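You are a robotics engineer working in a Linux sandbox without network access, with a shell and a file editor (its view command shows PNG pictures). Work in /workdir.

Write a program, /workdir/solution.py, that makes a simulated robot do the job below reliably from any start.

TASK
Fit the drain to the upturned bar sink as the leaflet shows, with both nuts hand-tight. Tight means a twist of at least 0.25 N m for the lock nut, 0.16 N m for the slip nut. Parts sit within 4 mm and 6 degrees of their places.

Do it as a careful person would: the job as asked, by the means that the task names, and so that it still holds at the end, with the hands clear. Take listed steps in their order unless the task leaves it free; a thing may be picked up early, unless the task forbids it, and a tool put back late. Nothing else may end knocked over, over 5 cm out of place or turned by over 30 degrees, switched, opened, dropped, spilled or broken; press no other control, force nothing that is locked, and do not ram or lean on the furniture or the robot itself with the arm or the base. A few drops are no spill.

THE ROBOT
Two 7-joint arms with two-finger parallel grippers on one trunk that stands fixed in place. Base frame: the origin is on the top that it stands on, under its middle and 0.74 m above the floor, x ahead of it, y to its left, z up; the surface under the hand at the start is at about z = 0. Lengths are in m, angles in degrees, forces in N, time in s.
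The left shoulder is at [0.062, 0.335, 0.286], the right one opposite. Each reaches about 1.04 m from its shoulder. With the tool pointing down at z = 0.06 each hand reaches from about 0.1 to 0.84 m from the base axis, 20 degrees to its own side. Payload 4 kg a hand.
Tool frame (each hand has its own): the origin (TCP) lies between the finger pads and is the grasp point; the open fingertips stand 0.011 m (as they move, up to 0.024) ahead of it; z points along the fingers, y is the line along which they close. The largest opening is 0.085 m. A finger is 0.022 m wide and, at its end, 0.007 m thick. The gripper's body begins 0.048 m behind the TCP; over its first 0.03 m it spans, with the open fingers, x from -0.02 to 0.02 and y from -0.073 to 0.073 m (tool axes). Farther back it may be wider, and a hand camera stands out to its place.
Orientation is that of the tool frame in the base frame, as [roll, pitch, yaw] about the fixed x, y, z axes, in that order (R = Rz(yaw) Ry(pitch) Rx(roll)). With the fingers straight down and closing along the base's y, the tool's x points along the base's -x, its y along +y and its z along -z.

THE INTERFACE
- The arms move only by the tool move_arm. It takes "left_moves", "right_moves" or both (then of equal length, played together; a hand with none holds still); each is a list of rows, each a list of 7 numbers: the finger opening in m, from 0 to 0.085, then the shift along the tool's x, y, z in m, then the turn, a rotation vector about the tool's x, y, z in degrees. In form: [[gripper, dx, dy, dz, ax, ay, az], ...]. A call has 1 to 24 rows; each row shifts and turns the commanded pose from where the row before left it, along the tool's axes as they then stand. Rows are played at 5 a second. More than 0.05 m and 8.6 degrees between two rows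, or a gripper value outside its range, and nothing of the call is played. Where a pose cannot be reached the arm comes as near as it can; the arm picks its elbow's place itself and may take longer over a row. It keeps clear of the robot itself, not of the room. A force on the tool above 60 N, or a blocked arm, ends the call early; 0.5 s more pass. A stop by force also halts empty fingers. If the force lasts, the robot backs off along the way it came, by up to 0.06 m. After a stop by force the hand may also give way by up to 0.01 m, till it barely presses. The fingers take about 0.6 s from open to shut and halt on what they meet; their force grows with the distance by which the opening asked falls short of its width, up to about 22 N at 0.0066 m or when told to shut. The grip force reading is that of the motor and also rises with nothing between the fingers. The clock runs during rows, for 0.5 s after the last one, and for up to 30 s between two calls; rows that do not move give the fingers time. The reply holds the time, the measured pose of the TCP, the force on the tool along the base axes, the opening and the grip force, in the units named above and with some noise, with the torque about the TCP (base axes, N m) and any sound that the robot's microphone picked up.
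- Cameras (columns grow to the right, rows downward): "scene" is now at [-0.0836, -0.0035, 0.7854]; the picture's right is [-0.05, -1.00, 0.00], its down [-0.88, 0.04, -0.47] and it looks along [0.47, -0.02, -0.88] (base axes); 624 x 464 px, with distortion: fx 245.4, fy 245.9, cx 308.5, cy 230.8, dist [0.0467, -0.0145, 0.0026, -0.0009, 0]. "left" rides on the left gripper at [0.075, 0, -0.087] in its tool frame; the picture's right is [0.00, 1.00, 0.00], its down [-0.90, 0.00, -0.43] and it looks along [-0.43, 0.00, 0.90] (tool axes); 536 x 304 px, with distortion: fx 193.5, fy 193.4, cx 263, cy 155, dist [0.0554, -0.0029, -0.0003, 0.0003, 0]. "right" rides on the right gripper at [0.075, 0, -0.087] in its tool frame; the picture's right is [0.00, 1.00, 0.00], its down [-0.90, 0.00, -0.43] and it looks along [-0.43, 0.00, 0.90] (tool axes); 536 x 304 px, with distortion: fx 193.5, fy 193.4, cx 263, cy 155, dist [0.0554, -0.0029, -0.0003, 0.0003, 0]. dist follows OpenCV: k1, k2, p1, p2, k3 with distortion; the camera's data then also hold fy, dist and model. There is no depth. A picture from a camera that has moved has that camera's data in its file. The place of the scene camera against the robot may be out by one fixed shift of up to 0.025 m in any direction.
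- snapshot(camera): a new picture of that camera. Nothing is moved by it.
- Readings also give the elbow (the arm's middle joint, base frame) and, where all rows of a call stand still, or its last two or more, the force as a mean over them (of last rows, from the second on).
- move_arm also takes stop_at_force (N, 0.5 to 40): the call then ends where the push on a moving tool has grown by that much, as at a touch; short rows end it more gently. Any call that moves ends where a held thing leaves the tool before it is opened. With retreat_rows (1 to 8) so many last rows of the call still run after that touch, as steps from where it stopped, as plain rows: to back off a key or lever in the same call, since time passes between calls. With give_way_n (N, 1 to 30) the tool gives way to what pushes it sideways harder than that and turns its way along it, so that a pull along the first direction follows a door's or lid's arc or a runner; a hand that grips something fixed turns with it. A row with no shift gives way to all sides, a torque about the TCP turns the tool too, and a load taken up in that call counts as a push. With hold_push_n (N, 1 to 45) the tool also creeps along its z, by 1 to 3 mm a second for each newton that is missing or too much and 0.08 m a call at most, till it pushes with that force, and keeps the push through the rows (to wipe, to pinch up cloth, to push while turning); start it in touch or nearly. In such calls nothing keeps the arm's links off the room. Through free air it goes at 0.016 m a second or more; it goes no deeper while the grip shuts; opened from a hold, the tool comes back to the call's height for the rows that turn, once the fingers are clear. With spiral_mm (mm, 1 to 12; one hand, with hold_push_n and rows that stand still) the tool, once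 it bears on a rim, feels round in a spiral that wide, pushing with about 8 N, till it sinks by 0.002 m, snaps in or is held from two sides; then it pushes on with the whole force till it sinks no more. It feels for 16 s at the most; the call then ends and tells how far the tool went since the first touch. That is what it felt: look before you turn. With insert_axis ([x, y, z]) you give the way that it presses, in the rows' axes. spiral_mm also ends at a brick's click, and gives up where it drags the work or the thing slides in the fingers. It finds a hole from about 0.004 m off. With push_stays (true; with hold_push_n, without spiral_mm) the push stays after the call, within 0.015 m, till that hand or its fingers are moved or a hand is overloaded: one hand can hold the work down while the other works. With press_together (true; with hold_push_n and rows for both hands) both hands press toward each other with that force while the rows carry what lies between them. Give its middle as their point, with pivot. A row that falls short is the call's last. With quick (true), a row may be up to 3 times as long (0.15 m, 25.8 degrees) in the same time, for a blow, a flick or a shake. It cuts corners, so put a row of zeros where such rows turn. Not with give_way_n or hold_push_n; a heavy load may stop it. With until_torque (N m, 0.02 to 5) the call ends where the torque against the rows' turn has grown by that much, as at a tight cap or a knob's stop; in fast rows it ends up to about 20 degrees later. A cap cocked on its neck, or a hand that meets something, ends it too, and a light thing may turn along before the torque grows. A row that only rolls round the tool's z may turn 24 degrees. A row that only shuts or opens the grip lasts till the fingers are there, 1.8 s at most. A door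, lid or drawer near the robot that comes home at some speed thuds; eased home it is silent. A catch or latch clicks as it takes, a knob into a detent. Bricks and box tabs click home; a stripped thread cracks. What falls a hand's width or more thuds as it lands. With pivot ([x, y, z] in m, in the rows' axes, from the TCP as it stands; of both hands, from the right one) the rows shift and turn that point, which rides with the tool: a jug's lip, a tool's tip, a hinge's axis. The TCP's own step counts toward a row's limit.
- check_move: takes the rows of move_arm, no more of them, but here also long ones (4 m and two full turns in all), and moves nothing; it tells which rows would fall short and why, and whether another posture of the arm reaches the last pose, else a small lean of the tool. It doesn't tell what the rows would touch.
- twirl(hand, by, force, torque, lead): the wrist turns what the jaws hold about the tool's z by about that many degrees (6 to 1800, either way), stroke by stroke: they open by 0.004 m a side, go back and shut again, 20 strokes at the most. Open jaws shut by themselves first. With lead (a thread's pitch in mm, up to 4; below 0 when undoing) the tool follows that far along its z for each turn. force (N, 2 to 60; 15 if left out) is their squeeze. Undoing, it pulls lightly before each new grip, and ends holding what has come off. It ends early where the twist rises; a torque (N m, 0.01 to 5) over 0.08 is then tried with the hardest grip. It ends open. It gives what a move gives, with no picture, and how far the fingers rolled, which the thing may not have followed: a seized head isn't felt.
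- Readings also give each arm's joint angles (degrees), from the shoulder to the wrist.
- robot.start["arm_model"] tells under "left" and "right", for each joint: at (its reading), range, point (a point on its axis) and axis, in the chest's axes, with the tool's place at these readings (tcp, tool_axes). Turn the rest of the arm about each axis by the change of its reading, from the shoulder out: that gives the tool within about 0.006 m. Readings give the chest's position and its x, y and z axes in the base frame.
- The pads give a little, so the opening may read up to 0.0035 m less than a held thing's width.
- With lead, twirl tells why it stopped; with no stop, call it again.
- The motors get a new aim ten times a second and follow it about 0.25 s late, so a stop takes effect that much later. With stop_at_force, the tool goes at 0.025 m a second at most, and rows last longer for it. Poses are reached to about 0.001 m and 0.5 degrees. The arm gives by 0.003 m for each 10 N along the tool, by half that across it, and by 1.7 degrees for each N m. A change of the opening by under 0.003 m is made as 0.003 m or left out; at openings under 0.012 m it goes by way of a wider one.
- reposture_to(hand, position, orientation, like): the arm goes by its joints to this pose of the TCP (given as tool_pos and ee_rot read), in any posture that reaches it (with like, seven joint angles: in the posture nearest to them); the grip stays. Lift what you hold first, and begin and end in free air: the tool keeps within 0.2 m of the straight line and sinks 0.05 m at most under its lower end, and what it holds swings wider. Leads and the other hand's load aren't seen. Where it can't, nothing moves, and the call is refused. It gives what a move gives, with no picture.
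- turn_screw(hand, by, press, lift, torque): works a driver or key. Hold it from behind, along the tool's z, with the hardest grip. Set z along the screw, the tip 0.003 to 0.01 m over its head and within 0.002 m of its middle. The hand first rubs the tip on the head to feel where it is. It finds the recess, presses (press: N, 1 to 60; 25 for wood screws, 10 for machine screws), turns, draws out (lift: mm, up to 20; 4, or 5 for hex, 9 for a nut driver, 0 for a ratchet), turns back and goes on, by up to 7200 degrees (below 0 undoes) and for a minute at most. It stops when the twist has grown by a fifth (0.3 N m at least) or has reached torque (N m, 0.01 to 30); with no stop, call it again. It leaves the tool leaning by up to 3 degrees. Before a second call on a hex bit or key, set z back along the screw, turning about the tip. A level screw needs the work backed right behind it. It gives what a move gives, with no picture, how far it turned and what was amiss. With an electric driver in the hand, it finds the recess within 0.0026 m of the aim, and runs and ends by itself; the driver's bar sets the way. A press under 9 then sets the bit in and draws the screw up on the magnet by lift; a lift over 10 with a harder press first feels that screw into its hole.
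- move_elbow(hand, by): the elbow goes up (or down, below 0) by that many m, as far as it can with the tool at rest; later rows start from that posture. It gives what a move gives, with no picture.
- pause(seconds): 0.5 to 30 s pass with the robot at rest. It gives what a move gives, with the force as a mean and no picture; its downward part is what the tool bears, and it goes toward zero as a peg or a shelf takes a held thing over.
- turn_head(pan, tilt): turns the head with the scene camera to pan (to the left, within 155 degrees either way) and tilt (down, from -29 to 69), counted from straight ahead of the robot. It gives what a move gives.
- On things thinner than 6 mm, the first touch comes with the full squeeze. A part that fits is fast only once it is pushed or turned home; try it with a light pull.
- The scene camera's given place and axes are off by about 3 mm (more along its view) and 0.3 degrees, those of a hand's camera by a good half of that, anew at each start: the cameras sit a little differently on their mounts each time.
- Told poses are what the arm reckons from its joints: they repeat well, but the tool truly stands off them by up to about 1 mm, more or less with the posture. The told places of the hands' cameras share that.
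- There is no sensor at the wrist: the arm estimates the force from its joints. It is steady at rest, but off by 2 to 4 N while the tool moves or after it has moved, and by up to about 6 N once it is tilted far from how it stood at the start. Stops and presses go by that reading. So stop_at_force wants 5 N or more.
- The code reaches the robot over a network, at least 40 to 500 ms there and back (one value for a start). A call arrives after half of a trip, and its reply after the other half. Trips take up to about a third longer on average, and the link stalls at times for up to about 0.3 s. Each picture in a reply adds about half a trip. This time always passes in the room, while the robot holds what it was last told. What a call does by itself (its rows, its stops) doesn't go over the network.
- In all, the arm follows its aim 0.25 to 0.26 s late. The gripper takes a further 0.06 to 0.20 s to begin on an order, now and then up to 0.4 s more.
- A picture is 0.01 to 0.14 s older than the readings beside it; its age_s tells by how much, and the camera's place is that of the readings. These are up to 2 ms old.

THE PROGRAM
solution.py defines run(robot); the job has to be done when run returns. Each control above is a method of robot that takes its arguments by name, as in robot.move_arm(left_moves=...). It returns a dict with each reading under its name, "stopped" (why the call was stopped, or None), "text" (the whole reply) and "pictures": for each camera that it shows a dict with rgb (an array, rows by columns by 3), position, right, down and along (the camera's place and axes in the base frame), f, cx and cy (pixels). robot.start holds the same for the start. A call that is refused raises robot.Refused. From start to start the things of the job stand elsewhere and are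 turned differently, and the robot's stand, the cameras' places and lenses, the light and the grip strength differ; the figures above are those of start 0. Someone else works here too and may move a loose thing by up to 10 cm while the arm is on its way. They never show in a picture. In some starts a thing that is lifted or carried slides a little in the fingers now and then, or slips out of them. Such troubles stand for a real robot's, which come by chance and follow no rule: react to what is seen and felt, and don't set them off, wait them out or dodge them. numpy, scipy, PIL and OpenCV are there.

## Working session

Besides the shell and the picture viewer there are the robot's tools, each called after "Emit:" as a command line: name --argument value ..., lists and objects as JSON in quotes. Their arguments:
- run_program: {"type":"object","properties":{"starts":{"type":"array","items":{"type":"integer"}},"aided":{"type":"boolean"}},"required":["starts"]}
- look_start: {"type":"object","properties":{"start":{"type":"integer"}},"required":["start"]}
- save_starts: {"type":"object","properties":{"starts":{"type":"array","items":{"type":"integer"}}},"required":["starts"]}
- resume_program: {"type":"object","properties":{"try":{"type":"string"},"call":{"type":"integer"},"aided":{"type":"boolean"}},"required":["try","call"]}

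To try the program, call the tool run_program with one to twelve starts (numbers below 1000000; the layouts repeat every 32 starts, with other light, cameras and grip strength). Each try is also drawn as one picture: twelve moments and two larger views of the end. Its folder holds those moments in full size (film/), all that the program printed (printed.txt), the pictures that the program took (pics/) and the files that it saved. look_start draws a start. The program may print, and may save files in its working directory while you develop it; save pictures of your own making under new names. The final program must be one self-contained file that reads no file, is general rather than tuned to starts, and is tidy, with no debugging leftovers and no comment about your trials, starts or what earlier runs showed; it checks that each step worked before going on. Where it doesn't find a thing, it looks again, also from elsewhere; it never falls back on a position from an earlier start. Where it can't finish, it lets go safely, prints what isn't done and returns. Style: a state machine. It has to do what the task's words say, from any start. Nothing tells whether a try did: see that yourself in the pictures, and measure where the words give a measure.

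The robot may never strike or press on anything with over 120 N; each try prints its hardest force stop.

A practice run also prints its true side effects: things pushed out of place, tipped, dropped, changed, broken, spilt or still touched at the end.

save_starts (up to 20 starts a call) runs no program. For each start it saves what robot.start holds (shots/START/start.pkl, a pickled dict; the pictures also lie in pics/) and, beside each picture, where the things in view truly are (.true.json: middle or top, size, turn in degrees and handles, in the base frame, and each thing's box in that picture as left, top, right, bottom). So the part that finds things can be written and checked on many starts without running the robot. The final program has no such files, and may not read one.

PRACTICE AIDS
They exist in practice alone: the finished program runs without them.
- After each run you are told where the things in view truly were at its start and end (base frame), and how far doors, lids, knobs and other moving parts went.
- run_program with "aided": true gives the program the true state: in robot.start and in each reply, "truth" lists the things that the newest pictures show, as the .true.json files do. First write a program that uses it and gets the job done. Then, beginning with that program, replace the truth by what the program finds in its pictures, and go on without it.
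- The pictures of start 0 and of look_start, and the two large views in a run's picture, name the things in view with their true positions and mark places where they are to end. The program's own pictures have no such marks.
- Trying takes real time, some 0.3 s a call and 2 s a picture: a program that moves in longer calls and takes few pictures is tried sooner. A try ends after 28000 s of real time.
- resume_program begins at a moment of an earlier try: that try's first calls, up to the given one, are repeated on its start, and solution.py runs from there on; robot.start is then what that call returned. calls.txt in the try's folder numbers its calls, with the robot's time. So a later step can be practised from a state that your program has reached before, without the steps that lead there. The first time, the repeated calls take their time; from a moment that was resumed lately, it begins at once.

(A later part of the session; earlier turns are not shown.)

```bash
cd /workdir && ls -la . src dev && cat src/a_geom.py src/b_things.py
```

```text
.:
total 40
drwxr-xr-x  8 agent agent 4096 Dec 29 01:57 .
drwxr-xr-x 22 root  root  4096 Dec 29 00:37 ..
drwxr-xr-x  2 agent agent 4096 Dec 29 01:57 dev
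drwxr-xr-x  2 agent agent 4096 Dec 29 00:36 pics
drwxr-xr-x 24 agent agent 4096 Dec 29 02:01 runs
drwxr-xr-x 34 agent agent 4096 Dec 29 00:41 shots
-rw-r--r--  1 agent agent 7323 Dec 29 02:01 solution.py
drwxr-xr-x  2 agent agent 4096 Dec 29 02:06 src
drwxr-xr-x  3 agent agent 4096 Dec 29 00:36 start0

dev:
total 816
drwxr-xr-x 2 agent agent   4096 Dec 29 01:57 .
drwxr-xr-x 8 agent agent   4096 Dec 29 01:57 ..
-rw-r--r-- 1 agent agent   1669 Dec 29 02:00 ds.py
-rw-r--r-- 1 agent agent    510 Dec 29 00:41 lay.py
-rw-r--r-- 1 agent agent  28674 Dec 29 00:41 lay.txt
-rw-r--r-- 1 agent agent   5539 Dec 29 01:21 lib0.py
-rw-r--r-- 1 agent agent 765058 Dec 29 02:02 m.png
-rw-r--r-- 1 agent agent    783 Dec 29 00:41 mont.py
-rw-r--r-- 1 agent agent    299 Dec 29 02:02 t.py
-rw-r--r-- 1 agent agent   1212 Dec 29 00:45 vis.py

src:
total 56
drwxr-xr-x 2 agent agent  4096 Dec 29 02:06 .
drwxr-xr-x 8 agent agent  4096 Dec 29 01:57 ..
-rw-r--r-- 1 agent agent  3163 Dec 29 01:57 a_geom.py
-rw-r--r-- 1 agent agent  8314 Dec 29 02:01 b_things.py
-rw-r--r-- 1 agent agent 11765 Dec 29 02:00 c_vision.py
-rw-r--r-- 1 agent agent  5865 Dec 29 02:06 d_room.py
-rw-r--r-- 1 agent agent 11046 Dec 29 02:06 e_arm.py
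"""Fit the strainer drain to the upturned bar sink, in the leaflet's order.

Every part of the drain is a turned shape, so it is found by matching the outline of its
profile to the pictures. The sink is found by the two dark pads beside its outlet.
Lengths are in m and angles in degrees, in the base frame unless stated otherwise.
"""
import itertools
from dataclasses import dataclass

import cv2
import numpy as np
from scipy import ndimage
from scipy.spatial import ConvexHull
from scipy.spatial.transform import Rotation

UP = np.array([0.0, 0.0, 1.0])
HANDS = ("left", "right")


# ---------------------------------------------------------------------------- geometry

def length(v):
    return np.linalg.norm(v, axis=-1)


def unit(v):
    return v / (length(v)[..., None] + 1e-12)


def heading(angle):
    return np.array([np.cos(np.radians(angle)), np.sin(np.radians(angle)), 0.0])


def bearing(v):
    return np.degrees(np.arctan2(v[1], v[0]))


def wrap(angle):
    return (angle + 180) % 360 - 180


def angle_between(a, b):
    return np.degrees(np.arccos(np.clip(unit(a) @ unit(b), -1, 1)))


def turn(vector):
    """The rotation matrix of a rotation vector in degrees."""
    return cv2.Rodrigues(np.radians(np.asarray(vector, float)))[0]


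def frame_along(axis):
    """Axes whose z is the given direction."""
    side = unit(np.cross(axis, [0.0, 1.0, 0.0] if abs(axis[1]) < 0.9 else [1.0, 0.0, 0.0]))
    return np.column_stack([side, np.cross(axis, side), axis])


def attitude(yaw, lean=0.0):
    """Tool axes: fingers down, camera toward yaw, then leaned about the closing line.

    A positive lean swings the fingers toward yaw and so raises the camera."""
    ahead = heading(yaw)
    return np.column_stack([ahead, np.cross(-UP, ahead), -UP]) @ turn([0, lean, 0])


def circle(radius, z, count=8):
    return np.array([radius * heading(a) + z * UP for a in np.arange(count) * 360 / count])


@dataclass
class Pose:
    p: np.ndarray
    R: np.ndarray

    def outward(self, points):
        """From this pose's axes to those that it is given in."""
        return np.asarray(points) @ self.R.T + self.p

    def inward(self, points):
        return (np.asarray(points) - self.p) @ self.R

    def moved(self, shift):
        return Pose(self.p + shift, self.R)

    def carrying(self, other):
        return Pose(self.outward(other.p), self.R @ other.R)

    def seen_from(self, other):
        return Pose(other.inward(self.p), other.R.T @ self.R)

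    def toward(self, other, share):
        swing = Rotation.from_matrix(self.R.T @ other.R).as_rotvec(degrees=True)
        return Pose(self.p + share * (other.p - self.p), self.R @ turn(share * swing))

    def apart(self, other):
        """Distance and angle to another pose."""
        cosine = (np.trace(self.R.T @ other.R) - 1) / 2
        return length(other.p - self.p), np.degrees(np.arccos(np.clip(cosine, -1, 1)))

    @property
    def axis(self):
        return self.R[:, 2]

    @property
    def yaw(self):
        return bearing(self.R[:, 1]) + 90

    @property
    def lean(self):
        return np.degrees(np.arctan2(self.axis @ heading(self.yaw), -self.axis[2]))


# ---------------------------------------------------------------------------- the things

SINK_TOP = 0.127
SINK_HALF = (0.132, 0.114)                  # half width of the bowl at the table and on top
PAD_SPAN, PAD_HALF = (0.065, 0.099), 0.060   # a pad's distances from the outlet; half length
REST_TOP = 0.018
OUTLET_TOP = 0.193
PITCH = 0.0022

# Weights of red, green and blue that make a material stand out, and the level it passes.
TINTS = {"black": ((-0.33, -0.33, -0.33), -0.75), "dark": ((-0.33, -0.33, -0.33), -9.0),
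         "red": ((1.0, -1.5, 0.0), 0.05), "brass": ((0.0, 1.0, -1.45), 0.02),
         "blue": ((-1.2, 0.0, 1.0), 0.05), "bright": ((0.0, 0.0, 1.0), 0.0),
         "light": ((0.25, 0.4, 0.35), 0.0)}


@dataclass(eq=False)
class Part:
    """A turned part. Its origin is the middle of its foot, the right way up."""
    name: str
    tint: str
    profile: tuple      # corners (radius, height, tone of the face to the next corner)
    seat: float         # height of its foot where it is put on
    width: float = 0.0  # what the jaws close on
    grip: float = 0.0   # height of the fingertips over its foot

    def __post_init__(self):
        self.profile = np.array(self.profile, float)
        self.radius, self.height = self.profile[:, :2].max(axis=0)


def band(inner, outer, height, wall=1.0):
    return (inner, 0, 1), (outer, 0, wall), (outer, height, 1), (inner, height, wall)


OUTLET = Part("outlet", "bright", ((0, 0, 1), (0.0425, 0, 1), (0.0425, 0.010, 1),
                                   (0.023, 0.037, 1), (0.023, 0.066, 1), (0, 0.066, 1)), SINK_TOP)
GASKET = Part("rubber gasket", "black", band(0.043, 0.054, 0.003), 0.127, 0.011)
RING = Part("friction ring", "red", band(0.043, 0.054, 0.002), 0.130, 0.011)
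SHELL = Part("lock shell", "bright",
             ((0.049, 0, 1), (0.0535, 0, 1), (0.0535, 0.006, 1), (0.0285, 0.034, 0.6),
              (0.0285, 0.042, 1), (0.0238, 0.042, 0), (0.0238, 0.034, 0)), 0.132, 0.057, 0.033)
LOCK_NUT = Part("lock nut", "brass", band(0.0232, 0.0262, 0.009, 0.5), 0.183, 0.057, 0.0015)
WASHER = Part("tailpiece washer", "blue",
              ((0.0145, 0, 1), (0.017, 0, 0.6), (0.017, 0.002, 1), (0.022, 0.002, 0.8),
               (0.022, 0.004, 1), (0.017, 0.004, 0.6), (0.017, 0.012, 1), (0.0145, 0.012, 0.6)),
              0.191, 0.034, 0.005)
TAILPIECE = Part("tailpiece", "bright",
                 ((0.0172, 0, 1), (0.022, 0, 0.6), (0.022, 0.002, 0.6), (0.019, 0.002, 0.6),
                  (0.019, 0.076, 1), (0.0172, 0.076, 0.2)), 0.195, 0.038, 0.045)
SLIP_NUT = Part("slip nut", "bright",
                ((0.0232, 0, 1), (0.0265, 0, 0), (0.0265, 0.015, 1), (0.0197, 0.015, 0),
                 (0.0197, 0.012, 0.5), (0.0232, 0.012, 0)), 0.192, 0.057, 0.003)
PARTS = (GASKET, RING, SHELL, LOCK_NUT, WASHER, TAILPIECE, SLIP_NUT)
RINGS = (GASKET, RING)
TIGHT_SEAT = {LOCK_NUT: 0.174, SLIP_NUT: 0.185}


def cast(part, origin, rays):
    """How far along each ray the part is met (in its own frame), and that face's tone."""
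    r0, z0, tone = part.profile.T[:, :, None]
    r1, z1, _ = np.roll(part.profile, -1, axis=0).T[:, :, None]
    flat = z0 == z1
    with np.errstate(all="ignore"):
        t = (z0 - origin[2]) / rays[:, 2]
        r = np.hypot(origin[0] + t * rays[:, 0], origin[1] + t * rays[:, 1])
        depth = np.where(flat & ((r - r0) * (r - r1) <= 0) & (t > 0), t, np.inf)
        slope = (r1 - r0) / (z1 - z0)
        level = r0 + slope * (origin[2] - z0)
        a = rays[:, 0] ** 2 + rays[:, 1] ** 2 - (slope * rays[:, 2]) ** 2
        b = rays[:, :2] @ origin[:2] - slope * rays[:, 2] * level
        root = np.sqrt(b * b - a * (origin[:2] @ origin[:2] - level ** 2))
        for t in ((-b - root) / a, (-b + root) / a):
            z = origin[2] + t * rays[:, 2]
            met = ~flat & ((z - z0) * (z - z1) <= 0) & (t > 0) & (t < depth)
            depth = np.where(met, t, depth)
    nearest = depth.min(axis=0)
    return nearest, np.where(np.isfinite(nearest), tone[depth.argmin(axis=0), 0], 0.0)


@dataclass
class Outline:
    """Points on visible edges, in the thing's own frame."""
    points: np.ndarray
    tangents: np.ndarray
    falls: np.ndarray   # the way across the edge in which the tint gets weaker
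    free: np.ndarray    # true where the edge borders on whatever lies behind the thing

    def only(self, keep):
        return Outline(self.points[keep], self.tangents[keep], self.falls[keep], self.free[keep])


def part_outline(part, pose, eye, others=(), spacing=0.003):
    """The edges of a part that show from eye; others are (part, pose) that may hide it."""
    origin = pose.inward(eye)
    points, tangents = [], []
    for (r0, z0, _), (r1, z1, _) in zip(part.profile, np.roll(part.profile, -1, axis=0)):
        angles = np.arange(0, 2 * np.pi, spacing / r0)
        spokes = np.column_stack([np.cos(angles), np.sin(angles), 0 * angles])
        points.append(r0 * spokes + z0 * UP)
        tangents.append(np.cross(UP, spokes))
        if abs(z1 - z0) < spacing:
            continue
        cosine = (r0 + (r1 - r0) / (z1 - z0) * (origin[2] - z0)) / (length(origin[:2]) + 1e-9)
        for side in (-1, 1) if abs(cosine) < 1 else ():
            spoke = heading(bearing(origin) + side * np.degrees(np.arccos(cosine)))
            start, run = r0 * spoke + z0 * UP, (r1 - r0) * spoke + (z1 - z0) * UP
            shares = np.arange(spacing / 2, length(run), spacing)[:, None] / length(run)
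            points.append(start + shares * run)
            tangents.append(np.tile(unit(run), (len(shares), 1)))
    points, tangents = np.vstack(points), np.vstack(tangents)
    rays = points - origin
    across = unit(np.cross(rays, tangents))
    (depth_a, tone_a), (depth_b, tone_b) = (cast(part, origin, rays + s * across)
                                            for s in (-1e-4, 1e-4))
    keep = np.abs(np.minimum(depth_a, depth_b) - 1) * length(rays) < 0.004
    keep &= np.abs(tone_a - tone_b) > 0.3
    for other, at in others:
        keep &= cast(other, at.inward(eye), rays @ pose.R.T @ at.R)[0] > 0.995
    falls = across * np.sign(tone_a - tone_b)[:, None]
    return Outline(points, tangents, falls, np.isinf(np.maximum(depth_a, depth_b))).only(keep)


def pad_outline(sink, eye, others=(), spacing=0.004):
    """The edges of the sink's two pads; the sink's x runs from the outlet to a pad."""
    rows = []
    for side in (-1, 1):
        for x, fall in zip(PAD_SPAN, (-1, 1)):
            rows += [(side * x, y, 0, 0, 1, 0, side * fall, 0, 0)
                     for y in np.arange(0.004 - PAD_HALF, PAD_HALF - 0.003, 1.5 * spacing)]
        for end in (-1, 1):
            rows += [(side * x, end * PAD_HALF, 0, 1, 0, 0, 0, end, 0)
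                     for x in np.arange(PAD_SPAN[0] + 0.003, PAD_SPAN[1] - 0.002, spacing / 2)]
    points, tangents, falls = np.hsplit(np.array(rows, float), 3)
    keep = np.ones(len(points), bool)
    for other, at in others:
        keep &= cast(other, at.inward(eye), (sink.outward(points) - eye) @ at.R)[0] > 1
    return Outline(points, tangents, falls, np.ones(len(points), bool)).only(keep)


# ---------------------------------------------------------------------------- the gripper

WIDEST = 0.085
PAD_WIDTH = 0.022
PALM = -0.048
CAMERA = np.array([0.075, 0.0, -0.087])
CAMERA_VIEW = unit(np.array([-0.43, 0.0, 0.90]))


def fingertip(opening):
    """How far the fingertips stand ahead of the TCP."""
    return np.interp(opening, [0, 0.02, 0.034, 0.044, 0.058, 0.07, 0.085],
                     [0.024, 0.0243, 0.0232, 0.0222, 0.0195, 0.0165, 0.011])


def gripper_blocks(opening):
    """Corners of the convex blocks of the fingers, knuckles and palm, in the tool frame."""
    tip, inner = fingertip(opening), opening / 2
    knuckle = 0.056 + 0.2 * opening
    slices = (((0.011, inner, inner + 0.007, tip), (0.012, inner, inner + 0.015, tip - 0.02),
               (0.013, inner, inner + 0.018, tip - 0.04)),
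              ((0.02, inner, inner + 0.024, tip - 0.04), (0.02, 0.01, knuckle, tip - 0.066),
               (0.02, 0.01, knuckle, -0.078)),
              ((0.02, 0, 0.04, PALM), (0.036, 0, 0.04, -0.08)))
    return [np.array([(sx * x, side * y, z) for x, y0, y1, z in block
                      for sx in (-1, 1) for y in (y0, y1)])
            for block in slices for side in (-1, 1)]
```

```bash
cd /workdir && cat src/c_vision.py
```

```text
# ---------------------------------------------------------------------------- pictures

TABLE_COLOUR = np.array([1.25, 1.0, 0.74], np.float32)     # where grey has equal channels


class Picture:
    """A colour-balanced picture and its camera. mount corrects the camera's told place."""

    def __init__(self, data, mount, hand=None, opening=None):
        self.told = Pose(np.array(data["position"], float),
                         np.column_stack([data[k] for k in ("right", "down", "along")]))
        self.focal = np.array([data["f"], data.get("fy", data["f"])])
        self.middle = np.array([data["cx"], data["cy"]])
        self.lens = np.array(data.get("dist", np.zeros(5)), float)
        self.hand, self.opening = hand, opening
        self.remount(mount)
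        self.size = np.array(data["rgb"].shape[1::-1])
        self.cover = np.zeros(data["rgb"].shape[:2], np.uint8)      # 1 gripper, 2 border
        if hand is not None:
            for block in gripper_blocks(opening):
                corners = self.pixels(hand.outward(block), clip=False).round().astype(np.int32)
                cv2.fillConvexPoly(self.cover, cv2.convexHull(corners), 1)
            self.cover = cv2.dilate(self.cover, np.ones((5, 5), np.uint8))
        self.cover = np.pad(self.cover[3:-3, 3:-3], 3, constant_values=2)
        self.balance(data["rgb"].astype(np.float32) + 1)
        self.slopes = {}

    def remount(self, mount):
        self.camera = self.told.carrying(Pose(mount[:3], turn(mount[3:])))

    def balance(self, rgb):
        """Scale the colours by the table's, and note where the bare table shows."""
        soft = cv2.blur(rgb, (3, 3))
        red, blue = np.log(soft[..., 0] / soft[..., 1]), np.log(soft[..., 2] / soft[..., 1])
        brown = (red > 0.1) & (red < 0.45) & (blue < -0.15) & (blue > -0.55) & (soft[..., 1] > 45)
        table = np.median(soft[brown], axis=0) if brown.mean() > 0.02 else 115 * TABLE_COLOUR
        self.colour = rgb * (TABLE_COLOUR / table)
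        self.table = ((np.abs(red - np.log(table[0] / table[1])) < 0.075)
                      & (np.abs(blue - np.log(table[2] / table[1])) < 0.12)
                      & (np.abs(np.log(soft[..., 1] / table[1])) < 0.45))

    def pixels(self, points, clip=True):
        local = self.camera.inward(points)
        depth = np.maximum(local[..., 2], 1e-3)
        x, y = local[..., 0] / depth, local[..., 1] / depth
        r2 = np.minimum(x * x + y * y, 3.0)
        k1, k2, p1, p2, k3 = self.lens
        scale = 1 + r2 * (k1 + r2 * (k2 + r2 * k3)) + 2 * (p1 * y + p2 * x) * (r2 < 3)
        uv = np.stack([x * scale + p2 * r2, y * scale + p1 * r2], -1) * self.focal + self.middle
        return np.clip(uv, 0, self.size - 1) if clip else uv

    def at(self, image, uv):
        index = (uv + 0.5).astype(np.intp)
        return image[index[..., 1], index[..., 0]]

    def sees(self, points, uv=None):
        """Which points are in the picture and not behind the gripper."""
        cover = self.at(self.cover, self.pixels(points) if uv is None else uv)
        if self.hand is None:
            return cover == 0
        between_jaws = np.abs((points - self.hand.p) @ self.hand.R[:, 1]) < self.opening / 2
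        return cover <= between_jaws

    def ground(self, z, step):
        """Points on the level z, one for each step x step pixels."""
        uv = np.mgrid[2:self.size[0] - 2:step, 2:self.size[1] - 2:step].reshape(2, -1).T
        uv = uv[self.at(self.cover, uv) == 0]
        matrix = np.array([[self.focal[0], 0, self.middle[0]], [0, self.focal[1], self.middle[1]],
                           [0, 0, 1]])
        flat = cv2.undistortPoints(uv[:, None].astype(float), matrix, self.lens)[:, 0]
        rays = np.column_stack([flat, np.ones(len(flat))]) @ self.camera.R.T
        rays = rays[unit(rays)[:, 2] < -0.3]
        return self.camera.p + rays * ((z - self.camera.p[2]) / rays[:, 2:])

    def tinted(self, tint):
        return self.colour @ np.array(TINTS[tint][0], np.float32)

    def slope(self, tint):
        """Per pixel, the way in which the tint falls off: a vector of length 0 to 1."""
        if tint not in self.slopes:
            field = cv2.GaussianBlur(np.maximum(self.tinted(tint), TINTS[tint][1]), (0, 0), 0.8)
            fall = -np.dstack(np.gradient(field)[::-1])
            weak = 0.05 if tint in ("bright", "dark", "light") else 0.02
            self.slopes[tint] = fall / np.hypot(length(fall), weak)[..., None]
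        return self.slopes[tint]

    def trace(self, outline, pose):
        """An outline's pixels, and its normals toward the weaker tint."""
        uv, along, across = (self.pixels(pose.outward(outline.points + 1e-4 * step), clip=False)
                             for step in (0, outline.tangents, outline.falls))
        normals = unit(along - uv) @ np.array([[0.0, 1.0], [-1.0, 0.0]])
        return uv, normals * np.sign(np.sum(normals * (across - uv), axis=1))[:, None]

    def match(self, outline, pose, tint, shifts=np.zeros((1, 3)), either=False):
        """How well the outline lies on edges, from 0 to 1, for each shift of the pose.

        With either, a border against the background may be darker or brighter."""
        if len(outline.points) < 8:
            return np.zeros(len(shifts))
        points = pose.outward(outline.points) + shifts[:, None]
        uv, normals = self.pixels(points), self.trace(outline, pose)[1]
        agree = np.zeros(uv.shape[:2])
        for name, own in ((tint, outline.free), ("light", ~outline.free)):
            agree[:, own] = np.sum(self.at(self.slope(name), uv[:, own]) * normals[own], axis=-1)
        agree = np.where(outline.free & either, np.abs(agree), agree)
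        seen = self.sees(points, uv)
        return np.sum(agree * seen, axis=1) / np.maximum(seen.sum(axis=1), 0.5 * len(normals))

    def edges(self, outline, pose, tint, reach, either=False):
        """The edges within reach pixels of an outline: model points, pixels and normals."""
        outline = outline.only(self.sees(pose.outward(outline.points)))
        uv, normals = self.trace(outline, pose)
        steps = np.arange(-reach - 1, reach + 1.1, 0.5)
        line = uv[:, None] + steps[:, None] * normals[:, None]
        values = np.where(outline.free[:, None], *(
            ndimage.map_coordinates(cv2.GaussianBlur(self.tinted(name), (0, 0), 0.6),
                                    [line[..., 1], line[..., 0]], order=1)
            for name in (tint, "light")))
        fall, steps = values[:, :-2] - values[:, 2:], steps[1:-1]
        fall = np.where((outline.free & either)[:, None], np.abs(fall), fall)
        peaks = (fall[:, 1:-1] >= fall[:, :-2]) & (fall[:, 1:-1] > fall[:, 2:]) & (fall[:, 1:-1] > 0.025)
        merit = peaks * np.sqrt(np.abs(fall[:, 1:-1])) / (1 + (steps[1:-1] / reach) ** 2)
        best, found = merit.argmax(axis=1) + 1, peaks.any(axis=1)
        before, top, after = (fall[np.arange(len(uv)), best + k] for k in (-1, 0, 1))
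        offset = steps[best] + 0.25 * (before - after) / np.minimum(before - 2 * top + after, -1e-9)
        return outline.points[found], (uv + offset[:, None] * normals)[found], normals[found]


def solve(misses, x, spread):
    """Robust least squares on misses in pixels, with a prior of that spread about zero."""
    for _ in range(4):
        miss = misses(x)
        slopes = np.column_stack([(misses(x + step) - miss) * 100 for step in np.diag(spread / 100)])
        weighted = slopes.T / (1 + (miss / 0.6) ** 2)
        x = x - spread * np.linalg.solve(weighted @ slopes + 2 * np.eye(len(x)),
                                         weighted @ miss + 2 * x / spread)
    return x


def edge_misses(picture, pose, edges):
    points, uv, normals = edges
    return np.sum((picture.pixels(pose.outward(points), clip=False) - uv) * normals, axis=1)


def nudged(pose, x, axes=np.eye(3), pivot=np.zeros(3)):
    """The pose shifted by x[:3] and turned by x[3:] along axes, about a point of its own."""
    R = turn(axes @ x[3:]) @ pose.R
    return Pose(pose.outward(pivot) + axes @ x[:3] - R @ pivot, R)


def fit(pictures, outline_for, tint, guess, spread, axes=np.eye(3), pivot=np.zeros(3),
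        either=False):
    """Draw a pose onto the edges in the pictures. Gives the pose and its match."""
    x, spread, pose = np.zeros(6), np.array(spread, float), guess
    for reach in (3, 2, 1.5):
        found = [(p, p.edges(outline_for(pose, p.camera.p), pose, tint, reach, either))
                 for p in pictures]
        x = solve(lambda x: np.concatenate([edge_misses(p, nudged(guess, x, axes, pivot), e)
                                            for p, e in found]), x, spread)
        pose = nudged(guess, x, axes, pivot)
    return pose, np.mean([p.match(outline_for(pose, p.camera.p), pose, tint, either=either)
                          for p in pictures])


def fit_part(pictures, part, guess, spread, others=(), axes=np.eye(3), either=False):
    return fit(pictures, lambda pose, eye: part_outline(part, pose, eye, others, 0.002),
               part.tint, guess, spread, axes, part.height / 2 * UP, either)


def fit_sink(picture, guess, others=()):
    return fit([picture], lambda pose, eye: pad_outline(pose, eye, others), "dark", guess,
               (0.03, 0.03, 1e-6, 1e-3, 1e-3, 10))


def search_sink(picture):
    """Where in a picture the sink's top is most likely to be."""
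    cell, half = 0.004, 28
    x, y = np.mgrid[-0.2:1.0:cell, -0.8:0.8:cell]
    level = np.dstack([x, y, np.full_like(x, SINK_TOP)])
    uv = picture.pixels(level).astype(np.float32)
    flat = cv2.remap(np.minimum(picture.tinted("bright"), 1.6), uv[..., 0], uv[..., 1],
                     cv2.INTER_LINEAR)
    flat[~picture.sees(level)] = 1.0
    offsets = np.dstack(np.mgrid[-half:half + 1, -half:half + 1]) * cell
    best = (-np.inf, None)
    for yaw in range(0, 180, 5):
        out, along = np.abs(offsets @ heading(yaw)[:2]), np.abs(offsets @ heading(yaw + 90)[:2])
        pads = (out > PAD_SPAN[0]) & (out < PAD_SPAN[1]) & (along < PAD_HALF)
        steel = ~pads & (np.maximum(out, along) < 0.108) & (length(offsets) > 0.06)
        dark, bright, square = (cv2.filter2D(image, -1, (mask / mask.sum()).astype(np.float32))
                                for image, mask in ((flat, pads), (flat, steel), (flat ** 2, steel)))
        merit = bright - dark - np.sqrt(np.maximum(square - bright ** 2, 0))
        peak = np.unravel_index(merit.argmax(), merit.shape)
        if merit[peak] > best[0]:
            best = (merit[peak], Pose(level[peak], turn(yaw * UP)))
    return best[1]


def lying(part, middle, axis):
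    """The pose of a part with this axis that rests on the level of middle, below that point."""
    R = frame_along(axis)
    rise = np.max(-(part.profile[:, 1] - part.height / 2) * axis[2]
                  + part.profile[:, 0] * length(axis[:2]))
    return Pose(middle + rise * UP - part.height / 2 * axis, R)


def search_part(picture, part, axis, spots, others=(), either=False, count=3):
    """The best few of the spots for a part that rests there with this axis."""
    if not len(spots):
        return []
    tiles = (picture.pixels(spots) // 64) @ [1, 100]
    merit = np.zeros(len(spots))
    for tile in np.unique(tiles):
        here = np.flatnonzero(tiles == tile)
        middle = spots[here].mean(axis=0)
        pose = lying(part, middle, axis)
        outline = part_outline(part, pose, picture.camera.p, others, part.radius / 4.5)
        merit[here] = picture.match(outline, pose, part.tint, spots[here] - middle, either)
    poses = []
    while len(poses) < count and merit.max() > 0.3:
        best = spots[merit.argmax()]
        poses.append(lying(part, best, axis))
        merit[length(spots - best) < 0.015] = 0
    return poses
```

```bash
cd /workdir && cat src/d_room.py src/e_arm.py
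```

```text
# ---------------------------------------------------------------------------- the room

def rod(start, end, radius):
    """A cylinder, as foot, axis, length and radius, that covers both ends."""
    axis = unit(end - start)
    return start - radius * axis, axis, length(end - start) + 2 * radius, radius


def cylinders(part, pose):
    """Cylinders that together cover a part."""
    found = []
    for (r0, z0, _), (r1, z1, _) in zip(part.profile, part.profile[1:]):
        pieces = 0 if z1 <= z0 else 1 if r0 == r1 else 3
        for k in range(pieces):
            radius = max(r0 + (r1 - r0) * k / pieces, part.width / 2)
            found.append((pose.outward((z0 + (z1 - z0) * k / pieces) * UP), pose.axis,
                          (z1 - z0) / pieces, radius))
    return found


def cylinder_gap(points, foot, axis, extent, radius):
    offset = points - foot
    along = offset @ axis
    aside = np.sqrt(np.maximum(np.sum(offset * offset, axis=-1) - along ** 2, 0))
    return np.hypot(np.maximum(aside - radius, 0), np.maximum(np.maximum(-along, along - extent), 0))


def excess(value, scale):
    return (np.maximum(value, 0) / scale) ** 2


class Room:
    """What is known to stand where, and where the pictures have shown free space."""
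    CELL = 0.0125
    CORNER = np.array([-0.5, -1.0])
    LEVELS = np.array([0.0, 0.04, 0.09, 0.14, 0.20, 0.30])
    SINKAGE = 0.004     # fingertips may come this much nearer to what a part lies on

    def __init__(self, shoulders, pan):
        self.shoulders, self.pan = shoulders, pan
        self.sink = None
        self.fitted = {}        # part on the outlet: height of its foot
        self.loose = {}         # other part: its pose
        self.cells = np.pad(np.dstack(np.mgrid[:128, :160]) * self.CELL + self.CORNER,
                            ((0, 0), (0, 0), (0, 1)))
        self.free = np.zeros((len(self.LEVELS) - 1, 128, 160), bool)
        self.bounds = self.leeway = None

    def on_outlet(self, z):
        return Pose(np.array([*self.sink.p[:2], z]), np.eye(3))

    def stack(self, without=None):
        return [(part, self.on_outlet(z)) for part, z in {OUTLET: SINK_TOP, **self.fitted}.items()
                if part is not without]

    def stack_top(self):
        return max(pose.p[2] + part.height for part, pose in self.stack())

    def beside_sink(self, points):
        """How far points lie outside the bowl's wall; negative within it."""
        half = np.interp(points[..., 2], (0, SINK_TOP), SINK_HALF)[..., None]
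        over = np.abs(self.sink.inward(points)[..., :2]) - half + 0.04
        return length(np.maximum(over, 0)) - 0.04

    def trunk(self):
        ahead = heading(self.pan)
        return [(np.zeros(3), UP, 0.09, 0.052),
                rod(0.045 * ahead + 0.1 * UP, -0.085 * ahead + 0.1 * UP, 0.028),
                rod(0.1 * UP, -0.17 * ahead + 0.78 * UP, 0.024)]

    def gaps(self, points, without=None, extra=()):
        """The distances of points from the sink and from each other solid thing."""
        solids = [self.trunk(), [c for item in self.stack(without) for c in cylinders(*item)]]
        solids += [[(shoulder * [1, 1, 0], UP, 0.34, 0.048)] for shoulder in self.shoulders]
        solids += [cylinders(part, pose) for part, pose in self.loose.items() if part is not without]
        solids += [list(extra)] if extra else []
        above = points[..., 2] - SINK_TOP + self.SINKAGE
        return np.array([np.hypot(np.maximum(self.beside_sink(points), 0), np.maximum(above, 0))]
                        + [np.min([cylinder_gap(points, *c) for c in solid], axis=0)
                           for solid in solids])

    def note(self, picture):
        """Whatever lies between a camera and bare table is free, and so is the air above it."""
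        bare = cv2.morphologyEx((picture.table & (picture.cover == 0)).astype(np.uint8),
                                cv2.MORPH_OPEN, np.ones((5, 5), np.uint8))
        for level, z in enumerate(self.LEVELS[:-1]):
            self.free[level:] |= picture.at(bare, picture.pixels(self.cells + z * UP)) > 0
        patches = ndimage.label(ndimage.binary_opening(self.free[0], np.ones((3, 3))))[0]
        areas = np.bincount(patches.ravel()) * (np.arange(patches.max() + 1) > 0)
        table = self.cells[areas[patches] > 0.2 * areas.max()]
        around = [shoulder + circle(0.15, 0) for shoulder in self.shoulders]
        self.bounds = ConvexHull(np.vstack([table] + around)[:, :2]).equations
        known = self.beside_sink(self.cells) < 0.035
        for place, radius in ([(s, 0.07) for s in self.shoulders] + [(np.zeros(3), 0.12)]
                              + [(pose.p, part.radius + 0.025) for part, pose in self.loose.items()]):
            known |= length((self.cells - place)[..., :2]) < radius
        known |= self.inside(self.cells) < 0
        self.leeway = np.array([ndimage.distance_transform_edt(free | known) * self.CELL
                                for free in self.free])

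    def inside(self, points):
        """How far points lie within the table's edge, beyond which there may be a wall."""
        return -np.max(points[..., :2] @ self.bounds[:, :2].T + self.bounds[:, 2], axis=-1)

    def doubt(self, points, radii):
        """A cost for each set of balls that comes near the table's edge or unknown things."""
        cell = np.clip(np.round((points[..., :2] - self.CORNER) / self.CELL).astype(int), 0,
                       np.array(self.free.shape[1:]) - 1)
        level = np.searchsorted(self.LEVELS[1:], points[..., 2] - radii)
        cost = excess(0.04 - np.min(self.inside(points) - radii, axis=-1), 0.02)
        for k, leeway in enumerate(self.leeway):
            gap = np.where(level == k, leeway[cell[..., 0], cell[..., 1]] - radii, 1.0)
            cost += excess(0.035 - np.maximum(gap.min(axis=-1), 0), 0.02)
        return cost


# ---------------------------------------------------------------------------- the arms

UPPER_ARM, FOREARM, WRIST = 0.421, 0.314, 0.3095
# Balls that cover the hand behind its palm, with its camera: x, y, z and radius.
HAND_BALLS = np.array([(0.083, -0.01, -0.10, 0.026), (0.083, 0.01, -0.10, 0.026),
                       (0.06, -0.025, -0.16, 0.03), (0.06, 0.025, -0.16, 0.03),
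                       (-0.035, 0, -0.103, 0.028), (0, 0, -0.11, 0.04), (0, 0, -0.16, 0.045),
                       (0, 0, -0.21, 0.045), (0, 0, -0.26, 0.045), (0, 0, -0.31, 0.05)])
SNUG, ROOMY = 0.003, 0.018      # least gap to other things at a grasp, and on the way


class Setback(Exception):
    """A step did not work; the job has to look how things stand and try again."""


class Link:
    """The robot's controls and its latest readings."""

    def __init__(self, robot):
        self.robot = robot
        self.readings = robot.start

    def call(self, control, **arguments):
        try:
            reply = getattr(self.robot, control)(**arguments)
        except self.robot.Refused as refusal:
            raise Setback(f"{control} was refused: {refusal}") from refusal
        if "left_tool_pos" in reply:
            self.readings = reply
        return reply


class Arm:
    def __init__(self, link, name):
        self.link, self.name = link, name
        start = link.readings
        self.shoulder = np.add(start["chest position"], start["arm_model"][name]["point"][1])
        self.shoulder[:2] = start["arm_model"][name]["point"][0][:2]
        self.room = self.other = None
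        self.aim = self.pose            # the commanded pose, which the rows build on
        self.jaws = WIDEST
        self.mount = np.zeros(6)
        self.calibrated = False
        self.load = self.held = None    # the part in the jaws, and its pose in the tool frame

    def reading(self, name):
        return self.link.readings[f"{self.name}_{name}"]

    @property
    def pose(self):
        axes = Rotation.from_euler("xyz", self.reading("ee_rot"), degrees=True).as_matrix()
        return Pose(np.array(self.reading("tool_pos"), float), axes)

    @property
    def opening(self):
        return self.reading("opening")

    def picture(self):
        data = self.link.call("snapshot", camera=self.name)["pictures"][self.name]
        return Picture(data, self.mount, self.pose, self.opening)

    def links(self):
        """Cylinders that cover this arm as it stands."""
        pose, elbow = self.pose, np.array(self.reading("elbow"))
        wrist = pose.p - WRIST * pose.axis
        return [rod(self.shoulder, elbow, 0.05), rod(elbow, wrist, 0.05),
                rod(wrist, pose.outward([0.03, 0, -0.06]), 0.075)]

    # ---- planning

    def burden(self, poses, margin, opening=None, without=None, alone=False):
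        """A cost for each tool pose: infinite out of reach or within margin of something."""
        p, R = np.array([pose.p for pose in poses]), np.array([pose.R for pose in poses])
        wrist = p - WRIST * R[:, :, 2]
        reach = wrist - self.shoulder
        span = length(reach)
        cosine = (UPPER_ARM ** 2 + span ** 2 - FOREARM ** 2) / (2 * UPPER_ARM * span)
        rise = (np.arcsin(reach[:, 2] / span) + np.arccos(np.clip(cosine, -1, 1)))[:, None]
        elbow = self.shoulder + UPPER_ARM * (np.cos(rise) * unit(reach * [1, 1, 0]) + np.sin(rise) * UP)
        bend = np.degrees(np.arccos(np.clip(np.sum(unit(wrist - elbow) * R[:, :, 2], axis=1), -1, 1)))
        twist = np.abs(wrap(bearing(R[:, :, 1].T) + 90 - bearing(reach.T)))

        corners = gripper_blocks(self.jaws_width() if opening is None else opening)
        if self.load:
            corners += [self.held.outward(circle(r, z)) for r, z, _ in self.load.profile[1::2]]
        balls = np.vstack([np.pad(np.vstack(corners), ((0, 0), (0, 1))), HAND_BALLS])
        points = np.concatenate([p[:, None] + np.einsum("nij,kj->nki", R, balls[:, :3]),
                                 np.stack([elbow, (elbow + wrist) / 2], axis=1)], axis=1)
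        radii = np.append(balls[:, 3], [0.05, 0.05])
        gaps = np.min(self.room.gaps(points, without, () if alone else self.other.links()) - radii, -1)
        over_table = np.min(points[..., 2] - radii, axis=1) + Room.SINKAGE

        cost = (excess(0.30 - span, 0.025) + excess(span - 0.65, 0.04) + excess(bend - 95, 12)
                + excess(twist - 80, 35) + excess(0.03 - gaps, 0.012).sum(axis=0)
                + self.room.doubt(points, radii))
        fits = ((span > 0.258) & (span < 0.718) & (bend < 113) & (twist < 165)
                & (np.abs(bearing(reach.T)) < 165) & (gaps.min(axis=0) > margin) & (over_table > margin))
        return np.where(fits, cost, np.inf)

    def jaws_width(self):
        return self.opening if self.load else self.jaws

    def polar(self, pose):
        """A pose as the wrist's bearing and distance from the shoulder, height, twist and lean."""
        reach = pose.p - WRIST * pose.axis - self.shoulder
        return np.array([bearing(reach), length(reach[:2]), pose.p[2],
                         wrap(pose.yaw - bearing(reach)), pose.lean])

    def from_polar(self, around, out, z, twist, lean):
        R = attitude(around + twist, lean)
        p = self.shoulder + out * heading(around) + WRIST * R[:, 2]
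        return Pose(np.array([p[0], p[1], z]), R)

    def sweep(self, first, last):
        """Poses between two polar poses."""
        count = 1 + int(np.max(np.abs(last - first) / (12, 0.05, 0.05, 20, 12)))
        return [self.from_polar(*step) for step in np.linspace(first, last, count + 1)[1:]]

    def routes(self, goal, without=None):
        """Ways to the goal, best first: up, round the shoulder, and down."""
        first, last = self.polar(self.aim), self.polar(goal)
        wound = self.reading("joint angles")[6] * (1 if self.name == "right" else -1)
        first[3] = wound + wrap(first[3] - wound)
        high = max(first[2], last[2], 0.37)
        found = []
        for start, end, out in itertools.product(
                {min(first[2] + rise, high) for rise in (0, 0.05, 0.11, 0.2, 1)},
                {min(last[2] + rise, high) for rise in (0, 0.08, 1)}, (None, 0.19, 0.3, 0.42)):
            if out and min(start, end) < high:
                continue
            stops = [np.array([*first[:2], start, *first[3:]]), np.array([*last[:2], end, *last[3:]])]
            if out:
                stops[1:1] = [np.array([stop[0], out, high, stop[3], 0]) for stop in stops]
            up = self.sweep(first, stops[0]) if start > first[2] else []
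            across = [pose for a, b in zip(stops, stops[1:]) for pose in self.sweep(a, b)]
            route = up + across + (self.sweep(stops[-1], last) if end > last[2] else [])
            cost = self.crossing_cost(route[:-1], goal, without)
            travel = sum(length(b.p - a.p) for a, b in zip([self.aim] + route, route))
            found.append((cost + 2 * travel, route[:-1] + [goal]))
        return [route for cost, route in sorted(found, key=lambda item: item[0]) if np.isfinite(cost)]

    def crossing_cost(self, poses, goal, without):
        """The cost of passing these poses; straight above the ends a snug gap will do."""
        if not poses:
            return 0.0
        at_ends = [min(length((pose.p - end.p)[:2]) + end.apart(pose)[1] / 200
                       for end in (self.aim, goal)) < 0.02 for pose in poses]
        cost = self.burden(poses, np.where(at_ends, -0.001, ROOMY), without=without, wound=True)
        return np.max(np.where(at_ends & np.isfinite(cost), 0, cost))

    # ---- moving

    def rows(self, poses):
        steps = [b.seen_from(a) for a, b in zip([self.aim] + poses, poses)]
        return [[float(v) for v in (self.jaws, *step.p,
                                    *Rotation.from_matrix(step.R).as_rotvec(degrees=True))]
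                for step in steps]

    def can_follow(self, poses):
        poses = poses[::-1][::-(-len(poses) // 24)][::-1]
        try:
            reply = self.link.call("check_move", **{f"{self.name}_moves": self.rows(poses)})
        except Setback:
            return False
        return "would fall short" not in reply["text"]

    def follow(self, poses, step=0.035, swing=8.0, **guards):
        """Play a path. Gives why it was stopped, if it was."""
        aims = []
        for a, b in zip([self.aim] + poses, poses):
            count = int(np.max(np.divide(a.apart(b), (step, swing)))) + 1
            aims += [a.toward(b, (k + 1) / count) for k in range(count)]
        for k in range(0, len(aims), 24):
            batch = aims[k:k + 24]
            reply = self.link.call("move_arm", **{f"{self.name}_moves": self.rows(batch)}, **guards)
            far, angle = self.pose.apart(batch[-1])
            self.aim = self.pose if reply["stopped"] or far > 0.002 or angle > 1.5 else batch[-1]
            self.check_hold(reply)
            if reply["stopped"] or far > 0.012 or angle > 6:
                return reply["stopped"] or "the arm fell short"
        return None

    def go(self, poses, **pace):
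        stopped = self.follow(poses, **pace)
        if stopped:
            raise Setback(f"the {self.name} arm was stopped: {stopped}")

    def settle(self, goal):
        """Go straight to a nearby pose and take out what is left of the error."""
        self.go([goal, goal], step=0.015, swing=5)
        far, angle = self.pose.apart(goal)
        if far > 0.0008 or angle > 0.8:
            self.aim = self.pose
            self.go([goal, goal])

    def route_to(self, goal, then=(), without=None):
        """A route that the arm can follow, and the poses after it; None if there is none."""
        return next((route for route in self.routes(goal, without)[:3]
                     if self.can_follow(route + list(then))), None)

    def travel(self, goals, without=None):
        """Go to the first of these poses that can be got to."""
        for goal in goals:
            route = self.route_to(goal, without=without)
            if route:
                self.go(route + [goal], step=0.03 if self.load else 0.045)
                return goal
        raise Setback(f"the {self.name} hand has no way to where it is needed")

    def set_jaws(self, opening):
        self.jaws = min(opening, WIDEST)
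        self.follow([self.aim])

    def grasp(self, part, pose, width):
        """Shut the jaws on a part that has this pose."""
        self.set_jaws(0.0)
        if abs(self.opening - width) > 0.3 * width + 0.001:
            raise Setback(f"the jaws did not close on the {part.name}")
        self.load, self.held = part, pose.seen_from(self.pose)
        self.gripped = self.opening

    def release(self, opening):
        self.load = self.held = None
        self.set_jaws(opening)

    def check_hold(self, reply):
        if self.load and ("left the tool" in (reply["stopped"] or "") or self.opening < 0.5 * self.gripped):
            part, self.load = self.load, None
            raise Setback(f"the {part.name} slipped out of the jaws")
```

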